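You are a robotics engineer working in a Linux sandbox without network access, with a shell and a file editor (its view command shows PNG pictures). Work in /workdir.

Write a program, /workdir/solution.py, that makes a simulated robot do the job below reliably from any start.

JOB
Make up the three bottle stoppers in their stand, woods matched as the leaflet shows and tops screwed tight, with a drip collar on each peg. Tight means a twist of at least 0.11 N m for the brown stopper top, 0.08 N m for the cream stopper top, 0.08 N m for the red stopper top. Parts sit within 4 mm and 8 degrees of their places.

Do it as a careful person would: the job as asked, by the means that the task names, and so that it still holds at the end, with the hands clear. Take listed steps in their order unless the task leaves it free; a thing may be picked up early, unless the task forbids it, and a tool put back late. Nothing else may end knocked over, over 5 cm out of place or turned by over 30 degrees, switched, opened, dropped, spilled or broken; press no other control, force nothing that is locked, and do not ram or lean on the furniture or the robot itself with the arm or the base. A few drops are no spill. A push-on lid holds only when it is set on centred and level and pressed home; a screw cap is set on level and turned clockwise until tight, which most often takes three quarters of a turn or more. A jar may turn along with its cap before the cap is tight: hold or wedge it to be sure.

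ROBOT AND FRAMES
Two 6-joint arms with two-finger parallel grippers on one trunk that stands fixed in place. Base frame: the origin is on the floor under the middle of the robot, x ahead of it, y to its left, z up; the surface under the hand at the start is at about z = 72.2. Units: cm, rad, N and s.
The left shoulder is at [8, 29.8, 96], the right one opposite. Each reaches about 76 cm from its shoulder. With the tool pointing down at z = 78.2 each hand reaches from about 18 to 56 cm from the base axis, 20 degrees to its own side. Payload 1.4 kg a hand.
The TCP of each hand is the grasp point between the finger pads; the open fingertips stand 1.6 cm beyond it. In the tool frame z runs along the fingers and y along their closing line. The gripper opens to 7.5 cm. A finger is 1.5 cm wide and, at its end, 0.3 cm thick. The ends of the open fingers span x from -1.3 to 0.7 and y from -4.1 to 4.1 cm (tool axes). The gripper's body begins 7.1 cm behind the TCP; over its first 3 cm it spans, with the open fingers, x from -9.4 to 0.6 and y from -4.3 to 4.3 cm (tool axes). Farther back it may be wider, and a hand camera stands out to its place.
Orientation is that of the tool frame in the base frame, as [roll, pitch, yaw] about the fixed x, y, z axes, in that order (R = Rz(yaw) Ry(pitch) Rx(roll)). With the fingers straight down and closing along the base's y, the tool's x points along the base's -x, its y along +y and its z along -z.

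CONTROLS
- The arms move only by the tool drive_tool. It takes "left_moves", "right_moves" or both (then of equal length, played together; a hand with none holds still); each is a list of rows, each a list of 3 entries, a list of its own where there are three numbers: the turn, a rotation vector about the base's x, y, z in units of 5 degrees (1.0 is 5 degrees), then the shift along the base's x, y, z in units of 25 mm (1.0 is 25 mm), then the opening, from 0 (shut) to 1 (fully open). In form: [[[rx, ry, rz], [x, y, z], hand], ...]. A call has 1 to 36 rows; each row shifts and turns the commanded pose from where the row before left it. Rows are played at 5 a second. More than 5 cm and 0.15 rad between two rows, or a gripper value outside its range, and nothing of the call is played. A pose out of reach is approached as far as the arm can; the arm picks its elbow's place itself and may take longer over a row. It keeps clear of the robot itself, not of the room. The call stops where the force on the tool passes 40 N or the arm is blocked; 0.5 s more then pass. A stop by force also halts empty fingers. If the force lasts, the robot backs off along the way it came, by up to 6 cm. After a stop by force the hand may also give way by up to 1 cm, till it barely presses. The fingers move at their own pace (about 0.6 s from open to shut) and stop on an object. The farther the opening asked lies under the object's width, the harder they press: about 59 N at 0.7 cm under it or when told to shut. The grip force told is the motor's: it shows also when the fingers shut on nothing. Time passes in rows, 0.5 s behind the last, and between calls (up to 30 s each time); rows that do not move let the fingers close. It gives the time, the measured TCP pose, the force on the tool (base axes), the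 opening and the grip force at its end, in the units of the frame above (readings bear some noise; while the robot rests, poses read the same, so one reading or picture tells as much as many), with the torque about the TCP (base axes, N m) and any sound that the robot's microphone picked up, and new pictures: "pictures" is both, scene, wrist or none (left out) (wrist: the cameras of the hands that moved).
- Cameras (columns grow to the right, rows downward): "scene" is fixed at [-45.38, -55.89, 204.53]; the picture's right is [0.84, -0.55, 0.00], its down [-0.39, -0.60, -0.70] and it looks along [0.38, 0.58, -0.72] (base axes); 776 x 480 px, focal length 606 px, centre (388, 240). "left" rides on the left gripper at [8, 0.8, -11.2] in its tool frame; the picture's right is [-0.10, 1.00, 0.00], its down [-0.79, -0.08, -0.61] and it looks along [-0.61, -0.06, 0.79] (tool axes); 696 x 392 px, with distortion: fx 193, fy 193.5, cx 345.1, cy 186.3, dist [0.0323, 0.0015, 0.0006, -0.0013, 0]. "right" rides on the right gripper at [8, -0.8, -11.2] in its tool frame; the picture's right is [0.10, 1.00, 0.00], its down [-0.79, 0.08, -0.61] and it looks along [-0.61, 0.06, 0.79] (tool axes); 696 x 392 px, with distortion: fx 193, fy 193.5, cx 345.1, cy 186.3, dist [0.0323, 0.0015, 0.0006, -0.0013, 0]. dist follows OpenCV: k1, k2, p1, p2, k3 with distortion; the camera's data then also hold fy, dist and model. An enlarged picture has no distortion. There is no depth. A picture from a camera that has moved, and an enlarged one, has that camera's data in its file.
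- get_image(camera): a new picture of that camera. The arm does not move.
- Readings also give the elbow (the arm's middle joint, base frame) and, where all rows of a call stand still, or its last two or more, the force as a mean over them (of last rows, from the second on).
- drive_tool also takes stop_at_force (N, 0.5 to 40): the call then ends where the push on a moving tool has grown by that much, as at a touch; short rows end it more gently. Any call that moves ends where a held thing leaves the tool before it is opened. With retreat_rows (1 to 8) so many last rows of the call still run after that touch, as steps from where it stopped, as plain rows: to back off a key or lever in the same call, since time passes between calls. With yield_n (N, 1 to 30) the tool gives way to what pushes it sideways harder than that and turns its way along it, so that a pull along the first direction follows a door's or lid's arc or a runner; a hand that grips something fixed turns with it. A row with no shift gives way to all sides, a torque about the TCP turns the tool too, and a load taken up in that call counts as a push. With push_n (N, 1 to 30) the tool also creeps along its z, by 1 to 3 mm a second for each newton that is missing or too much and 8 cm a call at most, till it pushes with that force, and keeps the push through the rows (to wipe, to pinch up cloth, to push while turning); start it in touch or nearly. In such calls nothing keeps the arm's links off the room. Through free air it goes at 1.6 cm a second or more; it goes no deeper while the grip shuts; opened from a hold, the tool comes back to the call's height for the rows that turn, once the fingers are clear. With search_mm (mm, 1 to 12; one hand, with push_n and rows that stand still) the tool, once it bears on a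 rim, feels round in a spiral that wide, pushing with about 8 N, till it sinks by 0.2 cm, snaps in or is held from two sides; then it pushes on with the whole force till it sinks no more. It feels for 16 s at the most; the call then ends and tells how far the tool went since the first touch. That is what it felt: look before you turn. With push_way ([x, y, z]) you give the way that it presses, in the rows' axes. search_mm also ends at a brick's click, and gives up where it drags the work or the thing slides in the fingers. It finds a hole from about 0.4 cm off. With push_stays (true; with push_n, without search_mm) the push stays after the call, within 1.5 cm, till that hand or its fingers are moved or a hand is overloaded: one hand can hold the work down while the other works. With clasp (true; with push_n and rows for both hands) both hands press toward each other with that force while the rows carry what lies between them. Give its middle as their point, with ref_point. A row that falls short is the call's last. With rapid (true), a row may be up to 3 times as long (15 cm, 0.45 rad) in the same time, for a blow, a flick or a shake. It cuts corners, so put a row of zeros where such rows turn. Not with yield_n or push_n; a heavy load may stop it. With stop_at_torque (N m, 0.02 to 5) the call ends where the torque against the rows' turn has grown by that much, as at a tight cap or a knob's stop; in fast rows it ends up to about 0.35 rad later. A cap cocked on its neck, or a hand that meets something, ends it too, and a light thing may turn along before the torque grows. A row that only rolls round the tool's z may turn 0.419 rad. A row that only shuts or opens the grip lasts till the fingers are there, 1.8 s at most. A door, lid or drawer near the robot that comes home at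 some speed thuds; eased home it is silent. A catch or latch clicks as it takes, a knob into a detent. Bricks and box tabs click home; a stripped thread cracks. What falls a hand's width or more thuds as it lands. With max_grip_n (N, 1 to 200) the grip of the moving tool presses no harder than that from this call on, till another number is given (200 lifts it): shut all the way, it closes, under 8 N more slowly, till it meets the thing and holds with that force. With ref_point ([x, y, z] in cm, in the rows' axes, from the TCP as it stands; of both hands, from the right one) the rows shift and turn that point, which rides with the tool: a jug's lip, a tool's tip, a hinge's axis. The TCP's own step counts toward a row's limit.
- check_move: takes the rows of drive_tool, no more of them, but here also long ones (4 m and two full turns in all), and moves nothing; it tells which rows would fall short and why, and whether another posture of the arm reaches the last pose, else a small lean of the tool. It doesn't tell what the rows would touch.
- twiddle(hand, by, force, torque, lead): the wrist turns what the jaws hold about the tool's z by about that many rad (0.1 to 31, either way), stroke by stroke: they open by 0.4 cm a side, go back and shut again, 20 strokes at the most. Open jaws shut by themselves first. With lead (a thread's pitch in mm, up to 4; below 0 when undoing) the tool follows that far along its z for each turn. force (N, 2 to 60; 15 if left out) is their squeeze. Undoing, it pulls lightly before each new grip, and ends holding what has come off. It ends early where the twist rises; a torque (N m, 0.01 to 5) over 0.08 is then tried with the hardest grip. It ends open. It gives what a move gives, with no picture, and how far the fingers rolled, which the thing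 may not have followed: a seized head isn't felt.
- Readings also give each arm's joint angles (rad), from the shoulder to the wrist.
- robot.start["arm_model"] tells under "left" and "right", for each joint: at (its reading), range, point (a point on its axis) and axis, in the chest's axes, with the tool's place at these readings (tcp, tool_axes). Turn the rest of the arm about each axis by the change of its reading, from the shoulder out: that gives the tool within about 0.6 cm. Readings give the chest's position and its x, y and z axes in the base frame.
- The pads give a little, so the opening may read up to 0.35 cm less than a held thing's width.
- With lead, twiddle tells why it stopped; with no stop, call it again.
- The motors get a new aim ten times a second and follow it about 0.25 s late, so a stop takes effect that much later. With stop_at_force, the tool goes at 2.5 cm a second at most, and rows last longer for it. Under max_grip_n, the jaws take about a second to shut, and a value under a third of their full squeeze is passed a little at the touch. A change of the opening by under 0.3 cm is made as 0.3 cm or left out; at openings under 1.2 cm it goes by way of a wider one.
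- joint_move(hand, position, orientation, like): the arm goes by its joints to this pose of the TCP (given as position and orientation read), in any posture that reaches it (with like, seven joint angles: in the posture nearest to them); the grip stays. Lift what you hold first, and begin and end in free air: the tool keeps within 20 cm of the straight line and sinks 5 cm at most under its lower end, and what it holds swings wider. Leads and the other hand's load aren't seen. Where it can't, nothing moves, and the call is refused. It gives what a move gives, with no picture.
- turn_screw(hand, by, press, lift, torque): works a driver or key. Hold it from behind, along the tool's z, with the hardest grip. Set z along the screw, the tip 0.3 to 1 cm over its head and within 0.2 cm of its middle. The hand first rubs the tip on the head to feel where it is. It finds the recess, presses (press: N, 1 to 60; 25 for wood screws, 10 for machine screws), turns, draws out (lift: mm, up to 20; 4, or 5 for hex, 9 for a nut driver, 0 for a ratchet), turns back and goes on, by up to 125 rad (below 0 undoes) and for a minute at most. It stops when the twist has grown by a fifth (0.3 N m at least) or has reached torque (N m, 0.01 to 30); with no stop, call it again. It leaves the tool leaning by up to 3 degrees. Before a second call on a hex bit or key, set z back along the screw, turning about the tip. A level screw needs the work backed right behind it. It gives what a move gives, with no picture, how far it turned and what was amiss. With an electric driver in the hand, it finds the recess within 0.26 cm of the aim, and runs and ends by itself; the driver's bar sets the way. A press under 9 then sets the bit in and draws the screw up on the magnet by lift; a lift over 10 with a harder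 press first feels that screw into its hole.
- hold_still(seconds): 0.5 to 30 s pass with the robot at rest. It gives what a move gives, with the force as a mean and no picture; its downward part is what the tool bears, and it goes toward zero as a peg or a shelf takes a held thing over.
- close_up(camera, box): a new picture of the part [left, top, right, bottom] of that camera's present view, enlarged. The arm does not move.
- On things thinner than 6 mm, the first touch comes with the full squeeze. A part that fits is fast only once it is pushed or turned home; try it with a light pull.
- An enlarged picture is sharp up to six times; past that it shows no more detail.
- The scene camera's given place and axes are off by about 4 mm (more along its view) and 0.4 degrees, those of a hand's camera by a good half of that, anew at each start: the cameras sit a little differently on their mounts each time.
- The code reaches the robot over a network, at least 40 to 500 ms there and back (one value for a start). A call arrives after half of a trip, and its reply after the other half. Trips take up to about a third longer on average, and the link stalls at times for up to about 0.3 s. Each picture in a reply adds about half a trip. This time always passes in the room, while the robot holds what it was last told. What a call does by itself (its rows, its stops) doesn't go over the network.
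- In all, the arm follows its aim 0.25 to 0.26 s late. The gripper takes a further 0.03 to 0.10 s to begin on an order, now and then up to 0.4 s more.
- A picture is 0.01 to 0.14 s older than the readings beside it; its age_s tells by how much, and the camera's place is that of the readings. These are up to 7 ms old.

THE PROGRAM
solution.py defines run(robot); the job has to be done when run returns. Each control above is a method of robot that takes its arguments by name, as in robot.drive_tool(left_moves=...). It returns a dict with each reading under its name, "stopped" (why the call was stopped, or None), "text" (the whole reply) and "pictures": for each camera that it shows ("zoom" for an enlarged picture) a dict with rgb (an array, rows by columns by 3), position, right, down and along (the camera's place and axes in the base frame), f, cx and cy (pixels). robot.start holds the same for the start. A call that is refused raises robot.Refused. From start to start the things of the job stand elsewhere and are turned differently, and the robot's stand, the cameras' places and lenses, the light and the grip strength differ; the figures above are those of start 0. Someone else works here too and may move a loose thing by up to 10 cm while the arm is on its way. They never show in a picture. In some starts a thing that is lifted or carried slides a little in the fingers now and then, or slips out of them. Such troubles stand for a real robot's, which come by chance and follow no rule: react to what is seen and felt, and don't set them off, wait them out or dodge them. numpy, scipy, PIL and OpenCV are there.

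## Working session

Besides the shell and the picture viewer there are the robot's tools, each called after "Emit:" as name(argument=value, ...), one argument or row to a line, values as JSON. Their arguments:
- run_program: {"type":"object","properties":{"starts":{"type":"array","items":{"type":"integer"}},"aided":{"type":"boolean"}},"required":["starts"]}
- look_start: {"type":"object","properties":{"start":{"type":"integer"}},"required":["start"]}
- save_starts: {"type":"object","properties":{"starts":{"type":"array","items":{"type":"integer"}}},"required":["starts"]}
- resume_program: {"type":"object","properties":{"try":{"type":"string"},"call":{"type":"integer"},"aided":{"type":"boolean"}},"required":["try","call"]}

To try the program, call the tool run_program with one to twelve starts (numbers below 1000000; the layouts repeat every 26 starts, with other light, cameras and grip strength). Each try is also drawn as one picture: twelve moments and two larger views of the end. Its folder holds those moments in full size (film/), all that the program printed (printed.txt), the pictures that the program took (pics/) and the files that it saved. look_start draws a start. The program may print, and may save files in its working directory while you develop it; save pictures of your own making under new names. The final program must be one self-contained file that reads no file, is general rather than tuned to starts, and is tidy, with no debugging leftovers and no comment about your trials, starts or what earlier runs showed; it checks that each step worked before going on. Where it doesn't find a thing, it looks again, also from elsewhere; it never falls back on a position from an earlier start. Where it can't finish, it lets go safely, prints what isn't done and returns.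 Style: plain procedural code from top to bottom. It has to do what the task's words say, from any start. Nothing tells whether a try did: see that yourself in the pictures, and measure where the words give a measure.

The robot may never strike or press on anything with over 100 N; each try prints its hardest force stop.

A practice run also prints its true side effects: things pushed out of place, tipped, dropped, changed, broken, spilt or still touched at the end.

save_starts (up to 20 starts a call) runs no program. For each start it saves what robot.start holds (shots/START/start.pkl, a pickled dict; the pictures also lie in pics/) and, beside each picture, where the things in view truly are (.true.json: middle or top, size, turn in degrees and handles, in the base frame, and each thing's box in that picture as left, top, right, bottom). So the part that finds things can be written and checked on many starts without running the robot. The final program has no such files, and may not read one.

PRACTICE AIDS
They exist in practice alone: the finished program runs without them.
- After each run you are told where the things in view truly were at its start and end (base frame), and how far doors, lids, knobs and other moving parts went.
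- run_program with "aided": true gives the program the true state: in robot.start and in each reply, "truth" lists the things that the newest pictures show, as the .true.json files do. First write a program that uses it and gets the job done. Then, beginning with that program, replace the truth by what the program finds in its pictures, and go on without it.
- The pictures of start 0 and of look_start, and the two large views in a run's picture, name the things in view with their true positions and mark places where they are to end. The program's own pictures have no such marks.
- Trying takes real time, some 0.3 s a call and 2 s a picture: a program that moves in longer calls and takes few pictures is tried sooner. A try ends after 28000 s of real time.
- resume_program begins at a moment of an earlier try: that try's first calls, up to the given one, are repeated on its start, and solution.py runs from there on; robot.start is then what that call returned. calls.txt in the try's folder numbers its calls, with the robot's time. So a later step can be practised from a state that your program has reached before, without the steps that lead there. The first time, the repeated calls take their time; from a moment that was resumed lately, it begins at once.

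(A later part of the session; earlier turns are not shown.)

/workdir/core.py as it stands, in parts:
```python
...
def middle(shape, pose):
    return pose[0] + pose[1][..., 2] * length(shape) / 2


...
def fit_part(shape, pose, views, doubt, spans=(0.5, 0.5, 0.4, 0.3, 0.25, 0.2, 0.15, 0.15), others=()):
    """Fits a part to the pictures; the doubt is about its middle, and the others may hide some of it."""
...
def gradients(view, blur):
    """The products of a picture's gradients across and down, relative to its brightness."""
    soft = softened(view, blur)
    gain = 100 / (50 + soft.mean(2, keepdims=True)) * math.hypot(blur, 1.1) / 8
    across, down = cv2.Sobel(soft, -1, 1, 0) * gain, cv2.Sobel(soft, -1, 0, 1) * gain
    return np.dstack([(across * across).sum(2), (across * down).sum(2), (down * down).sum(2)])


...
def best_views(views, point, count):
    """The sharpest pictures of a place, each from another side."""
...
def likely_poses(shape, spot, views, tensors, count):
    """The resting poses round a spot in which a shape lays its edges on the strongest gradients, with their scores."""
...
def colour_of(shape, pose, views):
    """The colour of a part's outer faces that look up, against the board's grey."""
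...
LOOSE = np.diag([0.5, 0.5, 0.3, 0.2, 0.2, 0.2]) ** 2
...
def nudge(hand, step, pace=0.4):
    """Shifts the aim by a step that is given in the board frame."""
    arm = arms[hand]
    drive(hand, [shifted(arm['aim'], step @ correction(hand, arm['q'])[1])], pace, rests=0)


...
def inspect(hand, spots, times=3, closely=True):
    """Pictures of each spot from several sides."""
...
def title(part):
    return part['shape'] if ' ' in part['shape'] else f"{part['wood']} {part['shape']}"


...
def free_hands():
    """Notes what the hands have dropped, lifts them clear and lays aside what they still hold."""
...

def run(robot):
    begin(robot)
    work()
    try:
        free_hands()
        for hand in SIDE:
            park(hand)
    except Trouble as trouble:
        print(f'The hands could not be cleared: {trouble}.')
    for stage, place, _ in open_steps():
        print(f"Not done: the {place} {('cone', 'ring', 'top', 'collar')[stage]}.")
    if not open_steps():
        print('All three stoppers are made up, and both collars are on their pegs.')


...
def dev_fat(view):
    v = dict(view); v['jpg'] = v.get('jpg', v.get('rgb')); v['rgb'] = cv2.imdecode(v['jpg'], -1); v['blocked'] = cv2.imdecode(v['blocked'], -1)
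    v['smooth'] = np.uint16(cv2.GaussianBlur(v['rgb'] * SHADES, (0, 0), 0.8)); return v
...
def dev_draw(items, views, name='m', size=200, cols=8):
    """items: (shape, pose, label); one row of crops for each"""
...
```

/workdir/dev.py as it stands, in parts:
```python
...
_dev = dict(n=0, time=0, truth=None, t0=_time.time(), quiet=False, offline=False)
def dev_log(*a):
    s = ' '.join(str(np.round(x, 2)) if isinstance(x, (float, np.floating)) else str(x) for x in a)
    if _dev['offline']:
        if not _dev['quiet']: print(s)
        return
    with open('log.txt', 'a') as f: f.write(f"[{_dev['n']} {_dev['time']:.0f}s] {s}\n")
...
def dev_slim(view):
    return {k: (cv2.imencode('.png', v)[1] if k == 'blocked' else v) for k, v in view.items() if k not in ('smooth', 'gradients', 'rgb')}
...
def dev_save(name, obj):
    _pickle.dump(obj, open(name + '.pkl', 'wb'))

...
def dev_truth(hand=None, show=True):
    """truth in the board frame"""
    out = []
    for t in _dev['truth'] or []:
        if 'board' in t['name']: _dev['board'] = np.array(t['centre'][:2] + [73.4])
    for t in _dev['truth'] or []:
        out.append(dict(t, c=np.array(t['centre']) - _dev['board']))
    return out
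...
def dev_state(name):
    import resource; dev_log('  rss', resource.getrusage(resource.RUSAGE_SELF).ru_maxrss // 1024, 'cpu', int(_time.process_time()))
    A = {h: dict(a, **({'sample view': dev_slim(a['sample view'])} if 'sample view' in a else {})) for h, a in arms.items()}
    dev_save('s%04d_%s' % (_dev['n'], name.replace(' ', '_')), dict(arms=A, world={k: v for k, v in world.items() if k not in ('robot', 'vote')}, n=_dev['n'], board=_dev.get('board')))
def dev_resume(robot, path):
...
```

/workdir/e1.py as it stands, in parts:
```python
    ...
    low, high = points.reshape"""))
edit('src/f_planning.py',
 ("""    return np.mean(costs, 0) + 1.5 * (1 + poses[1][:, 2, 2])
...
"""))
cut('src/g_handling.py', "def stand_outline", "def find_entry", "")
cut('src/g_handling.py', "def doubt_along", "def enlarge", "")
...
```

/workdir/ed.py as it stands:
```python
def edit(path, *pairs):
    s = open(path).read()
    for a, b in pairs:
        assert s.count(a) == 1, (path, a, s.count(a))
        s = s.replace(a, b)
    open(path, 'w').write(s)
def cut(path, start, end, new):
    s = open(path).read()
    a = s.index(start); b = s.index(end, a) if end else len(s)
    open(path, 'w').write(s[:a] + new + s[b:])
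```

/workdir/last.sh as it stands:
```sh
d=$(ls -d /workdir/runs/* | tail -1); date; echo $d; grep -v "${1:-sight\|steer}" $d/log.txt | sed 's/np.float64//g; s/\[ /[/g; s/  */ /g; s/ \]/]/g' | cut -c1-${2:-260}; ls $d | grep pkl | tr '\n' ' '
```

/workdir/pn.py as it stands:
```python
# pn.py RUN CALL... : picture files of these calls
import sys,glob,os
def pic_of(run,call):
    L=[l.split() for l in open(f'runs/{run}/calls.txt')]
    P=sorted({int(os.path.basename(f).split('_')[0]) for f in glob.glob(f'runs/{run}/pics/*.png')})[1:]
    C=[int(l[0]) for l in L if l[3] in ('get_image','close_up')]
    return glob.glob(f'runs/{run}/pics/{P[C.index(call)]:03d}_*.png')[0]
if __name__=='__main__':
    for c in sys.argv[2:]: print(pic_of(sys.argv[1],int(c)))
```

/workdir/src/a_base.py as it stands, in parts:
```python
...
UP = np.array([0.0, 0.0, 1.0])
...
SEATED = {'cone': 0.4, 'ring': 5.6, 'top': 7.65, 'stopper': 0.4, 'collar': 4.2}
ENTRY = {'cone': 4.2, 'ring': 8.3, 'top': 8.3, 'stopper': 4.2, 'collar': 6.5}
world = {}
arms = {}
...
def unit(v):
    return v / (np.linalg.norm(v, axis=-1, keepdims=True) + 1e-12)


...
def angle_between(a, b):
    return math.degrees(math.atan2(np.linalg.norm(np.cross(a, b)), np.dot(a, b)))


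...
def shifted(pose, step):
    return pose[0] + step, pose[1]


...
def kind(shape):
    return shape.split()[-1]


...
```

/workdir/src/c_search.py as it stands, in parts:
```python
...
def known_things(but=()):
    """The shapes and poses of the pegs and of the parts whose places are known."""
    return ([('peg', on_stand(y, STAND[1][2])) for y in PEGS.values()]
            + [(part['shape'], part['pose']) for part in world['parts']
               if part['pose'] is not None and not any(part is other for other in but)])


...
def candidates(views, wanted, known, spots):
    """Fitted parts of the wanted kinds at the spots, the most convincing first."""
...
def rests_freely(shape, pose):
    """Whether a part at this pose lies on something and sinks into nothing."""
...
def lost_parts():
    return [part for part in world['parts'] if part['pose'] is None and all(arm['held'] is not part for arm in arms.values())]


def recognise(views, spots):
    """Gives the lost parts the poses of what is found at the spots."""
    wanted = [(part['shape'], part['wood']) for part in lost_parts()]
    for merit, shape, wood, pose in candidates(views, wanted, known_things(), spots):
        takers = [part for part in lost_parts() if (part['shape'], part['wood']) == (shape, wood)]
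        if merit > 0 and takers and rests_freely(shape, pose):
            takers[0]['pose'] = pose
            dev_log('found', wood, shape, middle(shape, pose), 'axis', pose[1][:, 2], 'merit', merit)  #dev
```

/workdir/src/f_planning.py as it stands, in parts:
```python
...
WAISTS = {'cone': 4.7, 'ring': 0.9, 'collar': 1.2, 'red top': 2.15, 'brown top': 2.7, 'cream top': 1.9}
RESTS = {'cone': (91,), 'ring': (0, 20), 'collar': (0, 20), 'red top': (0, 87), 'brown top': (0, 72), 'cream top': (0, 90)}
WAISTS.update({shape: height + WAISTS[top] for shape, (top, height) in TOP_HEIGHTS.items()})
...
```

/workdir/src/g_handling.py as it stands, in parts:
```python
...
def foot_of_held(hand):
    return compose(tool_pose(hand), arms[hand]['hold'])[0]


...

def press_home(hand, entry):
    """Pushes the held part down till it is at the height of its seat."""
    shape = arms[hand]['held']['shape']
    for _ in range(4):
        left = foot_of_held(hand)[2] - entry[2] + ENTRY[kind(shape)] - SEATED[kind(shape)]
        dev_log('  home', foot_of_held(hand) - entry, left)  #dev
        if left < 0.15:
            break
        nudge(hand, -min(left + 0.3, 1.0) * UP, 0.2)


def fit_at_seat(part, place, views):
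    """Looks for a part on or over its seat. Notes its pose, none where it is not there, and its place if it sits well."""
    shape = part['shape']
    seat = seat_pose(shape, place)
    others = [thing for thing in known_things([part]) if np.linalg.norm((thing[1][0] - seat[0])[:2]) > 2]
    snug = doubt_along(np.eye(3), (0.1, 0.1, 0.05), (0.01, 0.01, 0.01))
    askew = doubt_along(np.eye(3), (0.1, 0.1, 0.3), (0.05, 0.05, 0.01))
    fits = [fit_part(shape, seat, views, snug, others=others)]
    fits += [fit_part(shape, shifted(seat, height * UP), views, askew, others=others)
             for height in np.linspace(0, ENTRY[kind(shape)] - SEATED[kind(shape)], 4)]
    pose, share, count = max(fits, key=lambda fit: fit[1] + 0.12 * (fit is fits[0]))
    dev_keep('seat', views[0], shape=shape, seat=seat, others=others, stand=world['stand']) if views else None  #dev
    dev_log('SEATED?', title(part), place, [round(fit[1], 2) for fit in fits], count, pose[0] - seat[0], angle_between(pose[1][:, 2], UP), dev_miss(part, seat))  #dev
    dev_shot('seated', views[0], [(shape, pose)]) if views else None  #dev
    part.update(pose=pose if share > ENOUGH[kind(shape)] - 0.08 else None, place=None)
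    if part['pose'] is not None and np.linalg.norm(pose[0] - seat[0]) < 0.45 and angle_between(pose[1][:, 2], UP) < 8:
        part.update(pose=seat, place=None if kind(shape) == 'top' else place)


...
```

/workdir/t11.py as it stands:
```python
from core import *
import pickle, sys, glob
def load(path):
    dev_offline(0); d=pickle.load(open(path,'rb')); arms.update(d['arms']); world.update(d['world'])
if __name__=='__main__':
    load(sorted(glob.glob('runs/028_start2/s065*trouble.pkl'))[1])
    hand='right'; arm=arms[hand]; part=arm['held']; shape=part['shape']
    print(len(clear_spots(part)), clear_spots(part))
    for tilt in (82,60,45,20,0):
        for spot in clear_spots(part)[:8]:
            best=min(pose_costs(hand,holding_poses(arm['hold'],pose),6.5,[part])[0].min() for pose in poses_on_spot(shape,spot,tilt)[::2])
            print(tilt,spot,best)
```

```bash
cd /workdir && cat seg.sh; sh seg.sh 033_start7 660 690 '' 200 | grep -v sight; echo; sh seg.sh 033_start3 156 310 'confirm\|PUT\|found\|TROUB\|PLAN\|hold\|leaflet' 200
```

```text
# seg.sh RUN FROM TO [grep pattern] [width]
awk -v a=$2 -v b=$3 '{n=substr($1,2)+0; if (n>=a && n<=b) print}' runs/$1/log.txt | grep -v "stops so far: [0-9]*$" | grep "${4:-.}" | sed 's/np.float64//g; s/\[ /[/g; s/  */ /g; s/ \]/]/g; s/^\[\([0-9]*\) [0-9]*s\]/\1/; s/0\././g' | cut -c1-${5:-170}
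663 confirm red collar [(.76)] 123 moved [-.07 -.1 -.11] err [.01 .03 -.04] tilt .3/0
665 steer .9 [-.05 .1 -1.94] -> [-.01 .11 -.02]
666 steer .1 [-.01 .11 -.82] -> [.03 .07 .05]
667 gripped 4.59 of 4.76 waist [-.06 .1 1.05]
670 hold red collar .67 123 slid [-.1 -.03 .07] [-.07 -.49 .] err [.09 .06 -.08] tilt .3/0 ray [.4 -.32 -.86]
670 seating .01 h57 l-0 detour 2.0
673 hold red collar .62 123 slid [-.01 .01 .19] [-.2 .05 -.] err [-. -. -.03] tilt .4/0 ray [.33 .4 -.86]
673 stand .7 54 [-.04 -.16 -.13 . .04 -.01]
674 entry .63 33 [-.02 -. .02] nominal [-.05 -.17 -.11]
677 hold red collar .66 123 slid [-.09 -.02 -.06] [-.11 .02 -.] err [-.02 .04 .06] tilt .1/0 ray [.32 .4 -.86]
677 stand .71 53 [.01 -.1 -.11 .01 .06 .03]
678 entry .76 31 [-. .02 .] nominal [.01 -.08 -.11]
679 steer .9 [-.18 .24 -.57] -> [-.06 .08 -.]
680 steer .5 [-.06 .08 -.4] -> [-.04 .05 -.04]
680 peck 0 from [-.07 -.02 .54]
681 at [-.01 .03 -1.09]
682 home [.06 -.01 -1.65] .65
683 home [.04 -.05 -1.73] .57
684 home [.01 -.12 -1.79] .51
685 home [.02 -.13 -1.84] .46
687 force left [.5 -.7 1.1] q [.33 .93 1.22 .94 1.5 1.38] w 5.58
687 call drive_tool {'max_grip_n': 59} STOPPED stopped in row 1 (left hand): the force on the tool passed its limit at 40 N (the readings are from after the stop); the commanded pose is now the measur
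687 TROUBLE the left arm was stopped: stopped in row 1 (left hand): the force on the tool passed its limit at 40 N (the readings are from after the stop); the commanded pose is now the measured one
687 rss 453 cpu 109

156 PLAN steel cone left 4.01 h1 l30 opening 3.98 stations 144
159 confirm steel cone [(.55)] 136 moved [-.01 -.14 .02] err [-.01 -.05 .06] tilt 74.5/76
166 hold steel cone .57 136 slid [-.08 .03 .11] [-.12 .02 -.47] err [.04 -.02 .09] tilt 75.5/77 ray [.74 -.05 -.67]
166 PUT DOWN steel cone h75 l13 [-1.19 34.28 1.26]
174 confirm steel cone [(.23)] 138 moved [-.2 -.47 -.06] err [. . -.09] tilt 103.7/76
174 TROUBLE the steel cone is not where it was
286 leaflet [22.12 -13.71 .09] 33.75 12
308 found steel cone [-1.43 33.83 1.36] axis [.24 .93 .26] merit .2
308 PLAN steel cone left .57 h75 l-35 opening 3.98 stations 0
```

```bash
cd /workdir && for s in 8 9; do grep -n "  stand \|STAND\|by board\|STEP" runs/033_start$s/log.txt | sed 's/np.float64//g; s/  */ /g' | cut -d: -f2- | cut -c1-110 | awk 'NR>=12'; echo; done | head -70
```

```text
[170 202s] STEP 1 middle red ring
[183 218s] stand 0.78 124 [ 0.03 -0.08 -0.06 0.05 -0.03 0.12]
[187 220s] stand 0.79 129 [ 0. -0.09 -0.06 0.06 -0.01 0.07]
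[196 228s] STEP 1 right brown ring
[210 251s] stand 0.77 122 [-0.09 0.01 0.05 -0.04 0.02 0.14]
[214 253s] stand 0.81 116 [-0.06 0.03 0.03 -0.08 0.02 0.03]
[231 268s] STEP 1 left cream ring
[245 286s] stand 0.67 151 [-0.03 -0.17 -0.04 0.02 0.19 -0.12]
[249 288s] stand 0.65 148 [-0.02 -0.13 -0.07 0.05 0.19 -0.08]
[260 297s] STEP 2 middle cream top
[274 319s] STEP 2 right red top
[287 340s] stand 0.61 139 [ 0.02 0.07 -0. -0.06 0.06 -0.18]
[291 341s] stand 0.63 136 [ 0.02 0.1 0.01 -0.05 0.06 -0.21]
[368 467s] stand 0.81 200 [ 0.1 -0.01 -0.09 -0.07 -0.02 -0.16]
[372 469s] stand 0.8 204 [ 0.06 0.04 -0.02 -0.08 -0.09 -0.13]
[381 477s] STEP 2 left brown top
[395 501s] stand 0.69 135 [ 0.18 0.11 -0.04 0.04 -0.11 0.51]
[399 503s] stand 0.69 138 [ 0.13 0.09 -0.06 0.11 -0.09 0.5 ]
[478 629s] stand 0.68 146 [ 0.11 -0.06 -0.03 0.09 -0.15 -0.03]
[482 631s] stand 0.68 119 [ 0.18 0.07 -0.01 0.05 -0.08 0.07]
[493 641s] STEP 2 middle cream top
[525 685s] stand 0.91 60 [ 0.1 -0.05 -0.09 -0.03 0.02 -0.23]
[529 687s] stand 0.88 36 [ 0.02 -0. -0.12 0.01 0.01 -0.17]
[603 806s] stand 0.92 53 [ 0.08 0.03 0.01 0. 0. -0.28]
[607 808s] stand 0.91 52 [ 0.05 0.02 -0.01 -0.01 -0. -0.34]
[616 816s] STEP 3 left red collar
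[648 861s] stand 0.72 101 [ 0.01 -0.17 -0.04 -0.05 0.03 -0.97]
[652 863s] stand 0.74 104 [ 0.13 0. -0.02 -0.06 0.06 -0.85]
[663 872s] STEP 3 right red collar
[677 893s] stand 0.8 54 [ 0.03 0.14 0.08 -0.02 0.01 -0.25]
[681 895s] stand 0.81 52 [ 0.02 0.22 0.07 -0.03 -0.02 -0.29]

[163 221s] STEP 1 right brown ring
[176 240s] stand 0.73 89 [ 0.05 -0. -0.02 0.02 -0. 0.2 ]
[180 242s] stand 0.75 88 [ 0.07 0.08 -0.03 0.01 0.03 0.23]
[189 252s] STEP 1 middle red ring
[202 270s] stand 0.72 135 [ 0.01 -0.06 -0.02 0.14 0.02 0.17]
[206 273s] stand 0.71 132 [ 0.01 -0.07 -0.01 0.15 -0. 0.17]
[215 282s] STEP 1 left cream ring
[228 299s] stand 0.67 162 [ 0.02 -0.06 -0.05 0.13 0.18 0.02]
[232 301s] stand 0.67 149 [ 0.02 -0.12 -0.03 0.04 0.16 -0.02]
[241 311s] STEP 2 left brown top
[274 374s] stand 0.66 147 [ 0.11 0.06 -0.05 0.04 -0.01 0.43]
[278 376s] stand 0.65 146 [ 0.08 0.03 -0.06 0.08 -0. 0.38]
[350 507s] stand 0.71 158 [ 0.09 -0.03 -0.05 0.01 -0.03 0.18]
[354 510s] stand 0.67 158 [-0.03 -0.15 -0.02 -0.02 -0.06 0.08]
[363 520s] STEP 2 middle cream top
[377 546s] stand 0.79 69 [-0.02 -0. 0. -0.02 -0.02 -0.02]
[381 548s] stand 0.79 69 [-0.05 0.03 -0.04 -0.03 -0.03 0.02]
[457 685s] stand 0.66 112 [ 0.02 0.06 -0.02 0.04 -0.03 0.02]
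[461 688s] stand 0.61 109 [ 0.03 0.06 -0.01 0.01 -0.09 0.07]
[470 698s] STEP 2 right red top
[483 714s] stand 0.64 140 [ 0. -0.03 -0. -0.09 0.07 -0.03]
[487 717s] stand 0.61 139 [ 0. -0.03 -0. -0.12 0.07 -0.04]
[564 854s] stand 0.81 183 [ 0.05 0.02 -0.04 -0.13 -0.06 0.12]
[568 857s] stand 0.8 160 [ 0.02 0.01 -0.12 -0.2 -0.07 0.15]
[577 867s] STEP 3 right red collar
[590 886s] stand 0.71 89 [-0.09 0.07 -0.05 0.09 -0.07 0.32]
[594 889s] stand 0.72 86 [-0.08 0.09 -0.05 0.09 -0.09 0.3 ]
[603 898s] STEP 3 left red collar
[617 925s] stand 0.77 153 [-0.03 -0.19 -0.09 -0.07 0.05 -0.16]
[621 928s] stand 0.77 133 [-0.05 -0.27 -0.09 -0.02 0.04 -0.15]
```

```bash
cd /workdir && grep "STAND\|by board" runs/033_start[89]/log.txt | cut -c1-200; sh seg.sh 033_start7 686 740 'hold\|PUT\|confirm\|SEATED\|home\|TROUB\|found\|call' 200; grep -h "home" runs/033*/log.txt | awk '{print $1}' | wc -l; for s in 3 4 6 7 8 9 10; do awk '/STEP 3/{p=1} p&&/home/{printf "%s ", $NF} p&&/SEATED/{printf "| "}' runs/033_start$s/log.txt; echo; done; sed -n '686,688p' runs/033_start7/calls.txt | cut -c1-300
```

```text
runs/033_start8/log.txt:[115 150s]   by board 0.64 0.62
runs/033_start8/log.txt:[115 150s] STAND [ 6.45 -0.31  0.  ] 1.12 0.82 116 ['true [ 6.5 -0.4] -89.0']
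runs/033_start9/log.txt:[109 160s]   by board 1.07 1.14
runs/033_start9/log.txt:[109 160s] STAND [ 6.81 -0.36  0.  ] 1.9 0.77 109 ['true [ 6.8 -0.4] -88.0']
687 call drive_tool {'max_grip_n': 59} STOPPED stopped in row 1 (left hand): the force on the tool passed its limit at 40 N (the readings are from after the stop); the commanded pose is now the measur
687 TROUBLE the left arm was stopped: stopped in row 1 (left hand): the force on the tool passed its limit at 40 N (the readings are from after the stop); the commanded pose is now the measured one
691 hold red collar .63 123 slid [.1 . -.55] [-.21 -1.33 .01] err [-.04 .02 .08] tilt .2/0 ray [.33 .39 -.86]
691 PUT DOWN red collar h-33 l-2 [-11. 7. 1.]
699 confirm red collar [(.77)] 123 moved [.11 .04 -.02] err [.01 .04 -.02] tilt .2/0
708 found red collar [-1.89 6.92 .94] axis [. .01 1.] merit .3
712 confirm red collar [(.78)] 123 moved [-.01 .11 .03] err [-. .02 -.03] tilt .1/0
719 hold red collar .67 123 slid [-.2 .07 .] [-.06 -.1 .] err [-.12 .13 -.02] tilt .6/1 ray [-.03 .51 -.86]
722 hold red collar .7 123 slid [.04 .12 -.16] [.06 -.23 -.] err [.09 -.13 .01] tilt .8/1 ray [.2 -.48 -.85]
726 hold red collar .69 123 slid [-.04 -.17 .13] [.1 -.17 .] err [.08 -.14 .06] tilt .4/1 ray [.21 -.47 -.86]
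731 home [.09 -. -2.3] .0
735 SEATED? red collar right [(.58), (.59), (.6), (.28), (.25)] 116 [.02 -.03 .05] .43 err [. . .] tilt .0/0
739 confirm red collar [(.75)] 123 moved [-.06 -.1 .13] err [. -.01 .] tilt .4/0
107
0.08 | -0.04 | | | | | | 
0.05 | -0.01 | | | | | | 
-0.22 | 0.01 | | | | | | 
0.65 0.57 0.51 0.46 0.0 | 0.09 | | | | | | 
0.06 | 0.04 | | | | | | 
-0.07 | 0.23 0.06 | | | | | | 
0.28 0.19 0.11 | -0.01 | | | | | | 
686 867.3 s drive_tool
687 868.2 s drive_tool
688 869.4 s drive_tool
```

```bash
cd /workdir && cat mont.py | head -20; ls runs/033_start7 | grep "z06[789]"; python - <<'EOF'
import pn
print(pn.pic_of('033_start7', 676), pn.pic_of('033_start7', 690))
EOF
```

```text
import sys,cv2,glob,numpy as np
# mont.py dir cols scale names...
d=sys.argv[1]; cols=int(sys.argv[2]); sc=float(sys.argv[3])
ims=[]
for n in sys.argv[4:]:
    for f in sorted(glob.glob(f'{d}/{n}*.[pj][np]g')):
        im=cv2.resize(cv2.imread(f),(int(696*sc),int(392*sc)),interpolation=cv2.INTER_AREA); cv2.putText(im,f.split('/')[-1][:-4],(3,12),0,0.45,(255,0,255)); ims.append(im)
while len(ims)%cols: ims.append(ims[0]*0)
cv2.imwrite('/workdir/v/m.png',np.vstack([np.hstack(ims[i:i+cols]) for i in range(0,len(ims),cols)]))
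z0670_hold.jpg
z0673_hold.jpg
z0674_entry.jpg
z0677_hold.jpg
z0678_entry.jpg
z0691_hold.jpg
z0699_confirm.jpg
runs/033_start7/pics/725_left.png runs/033_start7/pics/740_left.png
```

```bash
cd /workdir && cp runs/033_start7/pics/725_left.png runs/033_start7/y725.png; cp runs/033_start7/pics/740_left.png runs/033_start7/y740.png; python mont.py runs/033_start7 2 0.8 y725 y740 z0678 z0691
```

```text
(no output)
```

View /workdir/v/m.png

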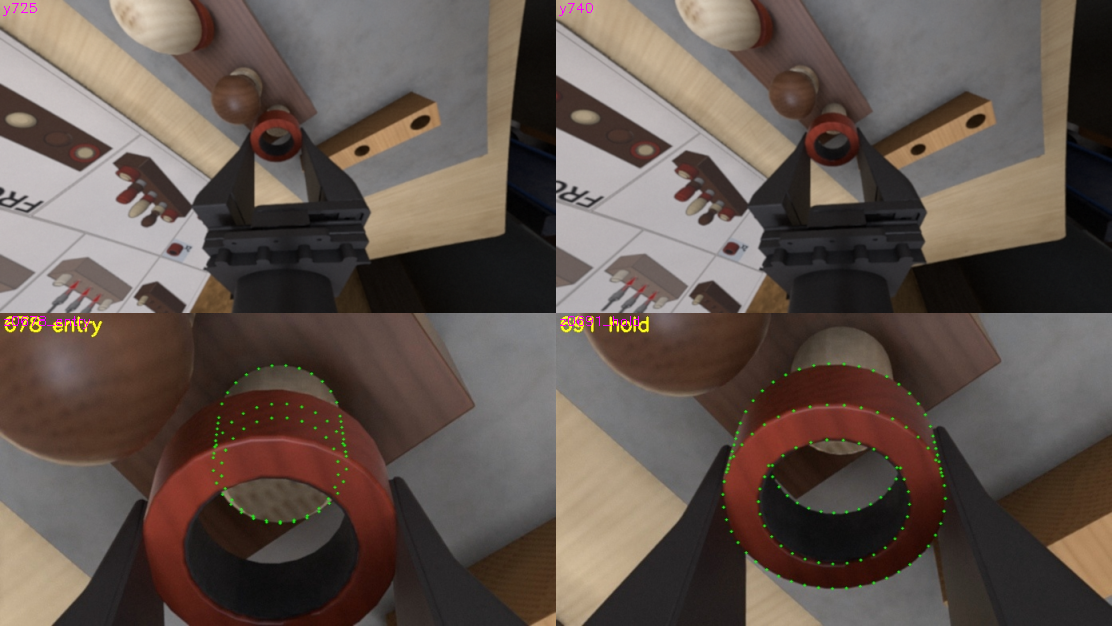

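```bash
cd /workdir && sh seg.sh 033_start10 157 200 'confirm\|PUT\|found\|TROUB\|PLAN\|hold' 200; sh seg.sh 033_start3 160 310 '' 120 | head -50;  python mont.py runs/033_start3 3 0.55 z0159 z0174 z0311
```

```text
157 PLAN steel cone left 4.08 h-3 l30 opening 3.98 stations 216
160 confirm steel cone [(.49)] 138 moved [.2 .21 -.09] err [.16 .21 .14] tilt 88.2/90
167 hold steel cone .51 132 slid [.13 .02 -.05] [-.45 .03 -.85] err [.15 .11 .17] tilt 88.9/91 ray [.75 -.14 -.64]
167 PUT DOWN steel cone h89 l27 [9. 34.25 1.26]
175 confirm steel cone [(.41)] 136 moved [.04 -.47 .08] err [-.06 .08 .04] tilt 89.4/76
175 PLAN steel cone left .89 h88 l-35 opening 3.98 stations 0
178 confirm steel cone [(.43)] 138 moved [-.02 -.06 -.2] err [-.08 .03 -.16] tilt 81.9/76
185 hold steel cone .52 140 slid [-.15 .11 -.29] [.12 -4.19 -.14] err [-.05 .1 .11] tilt 77.9/76 ray [.04 -.32 -.95]
188 hold steel cone .51 140 slid [.16 -.09 .01] [.18 .27 -.16] err [.03 .15 .11] tilt 1.0/1 ray [.23 -.82 -.52]
192 hold steel cone .51 140 slid [.01 -.19 .09] [.15 -.16 -.14] err [-.03 .16 .13] tilt .1/1 ray [.24 -.82 -.51]
161 steer .9 [-.22 .07 -2.13] -> [.17 .05 .09]
162 steer .1 [.17 .05 -.71] -> [.26 -. .37]
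163 gripped 2.38 of 2.48 waist [-.23 -.02 .86]
165 sight left False .28 38 1.0 [-.01 -. -.01 .01 .02 -.02] .03
166 hold steel cone .57 136 slid [-.08 .03 .11] [-.12 .02 -.47] err [.04 -.02 .09] tilt 75.5/77 ray [.74 -.05 -.67]
166 seating inf h1 l104 detour 3.89
166 PUT DOWN steel cone h75 l13 [-1.19 34.28 1.26]
169 steer .3 [.14 -.03 -.56] -> [.16 .01 .04]
170 steer -.1 [.16 .01 -.36] -> [.02 -.08 -.02]
173 sight left True .28 62 .91 [-.06 .01 .04 .04 .06 -.04] .43
174 confirm steel cone [(.23)] 138 moved [-.2 -.47 -.06] err [. . -.09] tilt 103.7/76
174 TROUBLE the steel cone is not where it was
174 rss 341 cpu 59
177 sight left True .28 47 .85 [.04 .08 -.01 .2 -.14 .06] 1.31
180 sight left True .28 56 .97 [-.02 -.02 -.01 -.08 .09 -.01] .22
183 sight left True .28 64 1.0 [. .08 .03 .07 -.04 .11] .67
186 sight left True .28 176 .99 [.02 -.05 -.06 .02 -.21 .01] 1.03
191 sight left True .28 249 .81 [-.06 -.02 .04 .05 -. .17] .71
196 sight left True .28 206 .9 [.05 -.18 -.08 .04 -.18 -.11] 3.15
200 sight left True .29 306 .86 [-.06 .07 .05 .11 -.05 -.23] 1.45
203 sight left True .28 226 .82 [.01 . -.12 -.1 -.37 .04] 2.62
207 sight left True .28 230 .93 [-.05 -.04 -.03 .01 -.3 -.13] 1.55
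211 sight left True .28 197 .94 [-.02 -.03 .02 -.02 .15 -.02] .41
215 sight left True .28 106 .89 [-.02 -. .03 -.01 -.05 -.03] .12
218 sight left True .28 321 .87 [-.03 -.02 .01 .01 .09 .12] .39
221 sight left True .28 139 .81 [.04 -.07 .1 .1 .09 -.12] 1.47
224 sight left True .27 184 .87 [-.12 -.07 .03 .09 -.03 -.04] 1.5
228 sight left True .28 211 .87 [-.08 -.02 .02 .09 -.02 .07] .68
232 sight left True .28 247 .88 [.05 .08 . -.08 .02 .14] .87
237 sight right True .3 284 .83 [.06 .04 -.03 -.03 .27 -.02] 1.08
240 sight right True .29 82 .87 [.03 .03 -.08 -.05 .25 .1] 1.32
243 sight right True .3 162 .88 [.04 -.09 -.02 .01 -.02 .03] .53
246 sight right True .29 123 .99 [.04 -.1 -. . -.01 .01] .75
250 sight right True .28 237 .9 [. -.01 .03 .07 .04 .05] .17
254 sight right True .29 338 .78 [-.05 -.04 .01 -.04 -.04 -.1] .38
259 sight left True .28 293 .83 [.02 .03 -.12 -.02 -.34 -.09] 2.61
261 sight left True .27 344 .85 [-.07 .02 .06 -.04 -.11 -.1] .87
263 sight left True .27 209 .84 [-.04 .05 -.05 -.08 .02 .06] .57
265 sight left True .27 199 .96 [.05 .04 -.04 -.03 .14 .17] .96
267 sight left True .28 288 .89 [-.04 .05 -.03 .01 . .05] .39
269 sight left True .28 238 .86 [-.04 .06 -. . -.11 .15] .81
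271 sight left True .28 212 .97 [-.05 -.03 .05 -.04 -.04 -.12] .68
274 sight right True .28 223 .77 [.09 -.04 -.09 -.08 -.41 .14] 3.41
276 sight right True .28 304 .82 [-.04 .12 -.03 .05 -.09 .09] 1.36
278 sight right True .28 157 .8 [-.05 -.12 .04 .2 .08 -.02] 1.73
280 sight right True .28 101 .89 [. -.03 .04 .02 .13 -.07] .4
282 sight right True .28 296 .87 [-.01 .02 -.03 -.12 .08 -.09] .39
284 sight right True .28 209 .85 [.04 -. -.04 .03 -.06 -.12] .43
286 sight right True .28 110 .94 [-.01 .03 .04 -.03 -.1 .15] .58
286 leaflet [22.12 -13.71 .09] 33.75 12
```

View /workdir/v/m.png

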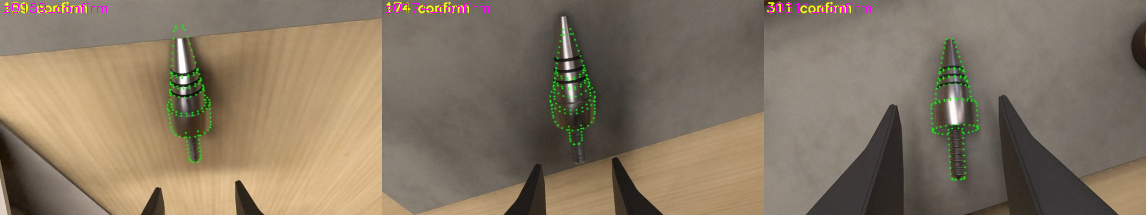

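```bash
cd /workdir && cat > /tmp/e.py <<'EOF'
from ed import *
edit('src/f_planning.py', ("RESTS = {'cone': (91,),", "RESTS = {'cone': (76,),"))
cut('src/g_handling.py', "def press_home(hand, entry):", "def fit_at_seat", '''def press_home(hand, entry):
    """Pushes the held part down till it is at the height of its seat, and eases a hard push before the fingers open."""
    shape, pushed = arms[hand]['held']['shape'], 0.0
    for _ in range(3):
        left = foot_of_held(hand)[2] - entry[2] + ENTRY[kind(shape)] - SEATED[kind(shape)]
        dev_log('  home', foot_of_held(hand) - entry, left)  #dev
        if left < 0.15:
            break
        pushed += min(left + 0.3, 1.0)
        nudge(hand, -min(left + 0.3, 1.0) * UP, 0.2)
    if pushed > 1:
        nudge(hand, pushed * UP, 0.2)


''')
edit('src/c_search.py', ("""    for merit, shape, wood, pose in candidates(views, wanted, known_things(), spots):
        takers""", """    dev_missed = len(lost_parts())  #dev
    for merit, shape, wood, pose in candidates(views, wanted, known_things(), spots):
        dev_log('    cand', wood, shape, middle(shape, pose), angle_between(pose[1][:, 2], UP), merit, rests_freely(shape, pose)) if merit > -0.1 and dev_missed < 3 else None  #dev
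        takers"""),
 ("""'axis', pose[1][:, 2], 'merit', merit)  #dev
""", """'axis', pose[1][:, 2], 'merit', merit)  #dev
    dev_missing(views, spots) if len(lost_parts()) == dev_missed else None  #dev
"""))
open('dev.py', 'a').write('''
def dev_missing(views, spots):
    if _dev['offline'] or _dev.get('missing', 0) > 3: return
    _dev['missing'] = _dev.get('missing', 0) + 1
    dev_state('missing')
    try: T = dev_truth()
    except Exception: T = None
    dev_save('m%04d' % _dev['n'], dict(views=[dev_slim(v) for v in views], spots=spots, truth=T))
''')
open('exp16.py', 'w').write('''
def run(robot):
    dev_resume(robot, '/workdir/runs/033_start3/s0174_trouble.pkl')
    world['surveys'] = 1
    free_hands()
    hand = 'left'
    parts = [part for part in world['parts'] if not part['sure']]
    spots = [middle(part['shape'], part['pose']) for part in parts]
    views = inspect(hand, spots)
    for p in parts: p['pose'] = None
    recognise(views, spots)
''')
EOF
python /tmp/e.py && python build.py exp16.py; ls runs/033_start3/*.pkl | grep 017; sed -n '172,176p' runs/033_start3/calls.txt
```

```text
DUPLICATE run
runs/033_start3/s0174_trouble.pkl
172 219.2 s drive_tool
173 219.3 s get_image
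174 219.6 s close_up
175 221.2 s drive_tool
176 223.0 s drive_tool
```

Emit:
resume_program(
  try="033_start3",
  call=174,
  aided=true,
)

```text
start 3: the program ran to its end; ended at 228 s after 10 calls; force stops 0; side effects: none; picture: runs/034_start3/film.png
truly, at the start (base frame, cm): steel stopper cone middle [62.4, 18.7, 73.4], turned 82.0 degrees; cream spacer ring middle [30.7, 24.7, 74.2], turned 98.0 degrees; steel stopper cone middle [53.5, 22.1, 77.3], turned -158.0 degrees; red spacer ring middle [54.6, 28.5, 74.2], turned -124.0 degrees; steel stopper cone middle [50.8, 36.6, 77.3], turned 9.0 degrees; brown spacer ring middle [29.0, 33.2, 74.2], turned 90.0 degrees; wide drip collar middle [42.9, -28.9, 74.4], turned 0.0 degrees; wide drip collar middle [54.9, -31.9, 74.4], turned -17.0 degrees; brown stopper top middle [34.5, -21.9, 75.1], turned 136.0 degrees; cream stopper top middle [34.7, 0.0, 75.1], turned -10.0 degrees; red stopper top middle [56.8, -2.8, 75.2], turned 93.0 degrees; stopper parts board middle [42.5, -1.0, 74.8], turned -90.0 degrees; walnut stopper stand middle [48.5, -1.0, 76.7], turned -90.0 degrees
truly, at the end (base frame, cm): steel stopper cone middle [41.1, 32.8, 74.7], turned 155.0 degrees; steel stopper cone middle [48.5, -1.0, 77.7], turned 133.0 degrees; red spacer ring middle [54.6, 28.5, 74.2], turned -125.0 degrees; steel stopper cone middle [48.5, -6.8, 77.7], turned -70.0 degrees; wide drip collar middle [42.9, -28.9, 74.4], turned 0.0 degrees; wide drip collar middle [54.9, -31.9, 74.4], turned -17.0 degrees; brown stopper top middle [34.5, -21.8, 75.1], turned 136.0 degrees; cream stopper top middle [34.7, 0.0, 75.1], turned -10.0 degrees; red stopper top middle [56.8, -2.8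, 75.2], turned 93.0 degrees; stopper parts board middle [42.5, -1.0, 74.8], turned -90.0 degrees; walnut stopper stand middle [48.5, -1.0, 76.7], turned -90.0 degrees
```

```bash
cd /workdir && sh seg.sh 034_start3 0 999 '' 160; ls runs/034_start3/; cat > t17.py <<'EOF'
from core import *
from core import _dev
from t11 import load
import pickle, glob, sys
def get(m):
    d = pickle.load(open(m, 'rb')); load(m[:-9] + 's' + m[-8:-4] + '_missing.pkl')
    return [dev_fat(v) for v in d['views']], d['spots'], d['truth']
if __name__ == '__main__':
    views, spots, T = get(sys.argv[1])
    print(len(views), spots, [title(p) for p in lost_parts()])
    wanted = [(p['shape'], p['wood']) for p in lost_parts()]
    C = candidates(views, wanted, known_things(), spots)
    for c in C[:6]: print(round(c[0], 2), c[1], c[2], middle(c[1], c[3]), c[3][1][:, 2], colour_of(c[1], c[3], best_views(views, middle(c[1], c[3]), 4)), rests_freely(c[1], c[3]))
    dev_draw([(c[1], c[3], f'{c[0]:.2f}') for c in C[:3]], views, cols=6)
EOF
python build.py; python t17.py runs/034_start3/m*.pkl
```

```text
177 sight left True .28 48 .87 [.04 .08 -.01 .2 -.12 .01] 1.13
180 sight left True .28 55 .96 [-.01 -.03 .01 -.1 .08 .03] .29
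183 sight left True .28 62 1.0 [.01 .09 .02 .06 -.03 .12] .82
184 cand steel cone [-1.02 33.64 1.74] 71.82 -.03 True
184 rss 227 cpu 2
calls.txt
film
film.png
log.txt
m0184.pkl
pics
printed.txt
s0184_missing.pkl
solution.py
6 [array([-1.19, 34.28,  1.26])] ['steel cone']
-0.03 cone steel [-1.02 33.64  1.74] [0.27 0.91 0.31] [ 0.02 -0.01 -0.48] True
```

View /workdir/v/m.png

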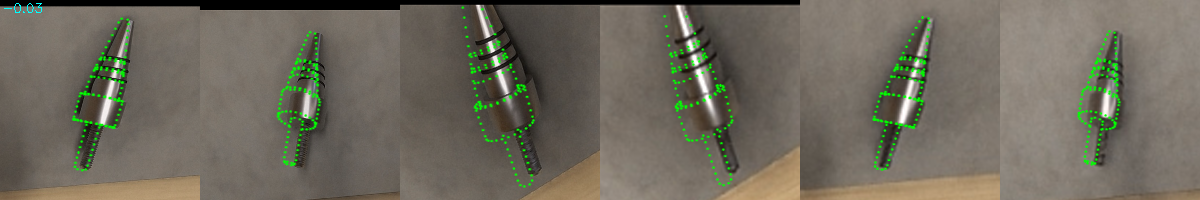

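```bash
cd /workdir && cat > t18.py <<'EOF'
from t17 import *
views, spots, T = get('runs/034_start3/m0184.pkl')
near = best_views(views, spots[0], 4); spot = spots[0]
blurs = [round(0.13 * view['focal'][0] / np.linalg.norm(view['eye'][0] - spot)) for view in near]; print(blurs, [v['enlarged'] for v in near])
tensors = [gradients(view, min(max(blur, 1), 8)) for view, blur in zip(near, blurs)]
print([t['c'] for t in T if 'cone' in t['name']])
for s, pose in likely_poses('cone', spot, near, tensors, 3):
    p, share, count = fit_part('cone', pose, near, LOOSE)
    print(s, middle('cone', pose), pose[1][:, 2], '->', middle('cone', p), p[1][:, 2], share, count)
    side = unit(np.cross(UP, pose[1][:, 2]))
    for st in (pose, p):
      for d in (-0.4, -0.2, 0.2, 0.4):
        q, share, count = fit_part('cone', shifted(st, d * side), near, LOOSE)
        print('   ', d, middle('cone', q), q[1][:, 2], round(share, 2))
    for sp in [(0.3,0.3,0.25,0.2,0.15,0.15),(0.8,0.7,0.6,0.5,0.4,0.3,0.25,0.2,0.15,0.15)]:
        q, share, count = fit_part('cone', pose, near, LOOSE, sp); print('  spans', middle('cone', q), round(share, 2))
    q, share, count = fit_part('cone', pose, near, np.diag([0.5, 0.5, 0.08, 0.2, 0.2, 0.2]) ** 2); print('  z stiff', middle('cone', q), round(share, 2))
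    break
EOF
python t18.py
```

```text
[3, 3, 3] [True, True, True]
[array([-1.4, 33.8,  1.3]), array([6. , 0. , 4.3]), array([ 6. , -5.8,  4.3])]
1.9090155363082886 [-1.   33.67  1.94] [0.28 0.85 0.44] -> [-1.02 33.64  1.74] [0.27 0.91 0.31] 0.29546290929974905 409
    -0.4 [-0.99 33.55  1.73] [0.25 0.93 0.26] 0.3
    -0.2 [-0.99 33.58  1.69] [0.25 0.93 0.27] 0.27
    0.2 [-1.45 33.76  1.46] [0.25 0.94 0.25] 0.5
    0.4 [-1.45 33.76  1.46] [0.25 0.94 0.25] 0.5
    -0.4 [-0.94 33.57  1.72] [0.25 0.93 0.28] 0.26
    -0.2 [-0.98 33.57  1.7 ] [0.25 0.93 0.26] 0.28
    0.2 [-1.45 33.76  1.45] [0.25 0.94 0.25] 0.51
    0.4 [-1.45 33.76  1.45] [0.25 0.94 0.25] 0.51
  spans [-1.02 33.63  1.74] 0.29
  spans [-1.45 33.76  1.45] 0.5
  z stiff [-1.03 33.62  1.85] 0.29
```

```bash
cd /workdir && for x in "4 cream top" "6 red collar" "7 brown ring" "8 cream top"; do set -- $x; grep "found $2 $2 $3\|found $2 $3\|confirm $2 $3\|PUT DOWN $2 $3" runs/033_start$1/log.txt | sed 's/np.float64//g; s/  */ /g' | cut -c1-150; echo; done; ls runs/*/*.pkl | grep -v "/[sk][0-9]" | sed 's/_start[0-9]*//' | sort | uniq -c | head -20
```

```text
[60 76s] found cream cream top [-11.78 -37.52 1.69] axis [-0.93 0.38 0.01] merit 0.39
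[403 547s] confirm cream top [(0.07), (0.18)] 52 moved [0.83 0.77 0.14] err [ 0.35 -0.25 0.13] tilt 80.3/90
[413 556s] found cream cream top [-11.22 -36.43 1.72] axis [-0.93 0.38 -0. ] merit 0.45
[518 720s] confirm cream top [(0.91), (0.12)] 55 moved [ 0.06 -0.1 -0.04] err [ 0.14 -0.03 -0.02] tilt 90.4/90
[525 727s] PUT DOWN cream top h-76 l13 [-11.14 -34.47 1.7 ]
[533 736s] confirm cream top [(0.9), (0.32)] 55 moved [-0.13 0.11 -0.07] err [ 0.12 -0.06 0.03] tilt 90.4/90
[536 743s] confirm cream top [(0.92), (0.33)] 54 moved [-0.22 0.09 -0.02] err [-0.1 0.03 0.02] tilt 89.6/90

[55 77s] found red collar [ 9.23 -22.38 0.96] axis [-0.01 0. 1. ] merit 0.37
[55 77s] found red collar [-12.44 -25.76 0.94] axis [-0.01 0.01 1. ] merit 0.35
[617 908s] confirm red collar [(0.76)] 123 moved [ 0.02 -0.05 0.02] err [ 0.15 -0.03 -0.03] tilt 0.4/0
[624 915s] PUT DOWN red collar h-14 l20 [-11. 7. 1.]
[632 926s] confirm red collar [(0.7)] 123 moved [ 0.01 0.01 -0.06] err [ 0.11 0.01 -0.06] tilt 0.3/0
[636 937s] confirm red collar [(0.04)] 121 moved [-0.4 0.26 -0.07] err [ 0.71 -4.74 -0.12] tilt 0.1/0
[655 958s] found red collar [-12.07 11.99 0.97] axis [-0. -0. 1.] merit 0.31
[659 971s] confirm red collar [(0.66)] 121 moved [ 0.01 0.05 -0.02] err [ 0.04 0.04 -0.04] tilt 0.3/0
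[686 1007s] confirm red collar [(0.67)] 115 moved [0.03 0.03 0.04] err [ 0.09 -0.03 -0.02] tilt 0.5/0

[83 94s] found brown ring [ 9.16 38.03 0.8 ] axis [-0.02 -0. 1. ] merit 0.3
[168 188s] confirm brown ring [(0.02)] 62 moved [-0.14 0.18 -0.02] err [ 2.72 5.21 -0.02] tilt 0.0/0
[195 209s] found brown ring [ 6.36 32.99 0.78] axis [-0.01 0.01 1. ] merit 0.29
[251 262s] confirm brown ring [(0.83)] 62 moved [-0.01 0.01 0.05] err [ 0.05 -0. 0.02] tilt 0.2/0

[62 73s] found cream cream top [ -5.24 -14.28 1.66] axis [-0.35 0.94 0. ] merit 0.38
[264 311s] confirm cream top [(0.19), (0.16)] 58 moved [ 0.92 0.3 -0. ] err [-0.22 0.02 -0.04] tilt 96.1/90
[274 319s] found cream cream top [ -4.12 -13.89 1.6 ] axis [-0.35 0.94 0. ] merit 0.41
[496 646s] confirm cream top [(0.76), (0.36)] 53 moved [ 0.02 -0.17 0.04] err [-0. -0.06 -0.06] tilt 91.5/90
[503 653s] PUT DOWN cream top h70 l-39 [-11. 33. 2.45]
[511 664s] confirm cream top [(0.95)] 38 moved [ 0.08 0.02 -0.02] err [-0.02 0.12 0.03] tilt 0.1/0
[515 675s] confirm cream top [(0.61)] 59 moved [-0.07 0.15 -0.02] err [-0.09 0.27 0.01] tilt 0.1/0

      3 runs/005/log.pkl
      1 runs/006/log.pkl
      2 runs/007/survey.pkl
      4 runs/008/survey.pkl
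      1 runs/009/cone_63.pkl
      1 runs/009/ringdown_87.pkl
      1 runs/009/ringover_84.pkl
      1 runs/010/topdown_122.pkl
      1 runs/010/topover_108.pkl
      1 runs/010/turned_136.pkl
      1 runs/011/topdown_125.pkl
      1 runs/011/topover_122.pkl
      1 runs/011/turned_139.pkl
      1 runs/012/ident.pkl
      1 runs/013/topdown_216.pkl
      1 runs/013/topover_168.pkl
      1 runs/013/turned_230.pkl
      1 runs/014/stroke_181.pkl
      1 runs/014/stroke_188.pkl
      1 runs/014/stroke_196.pkl
```

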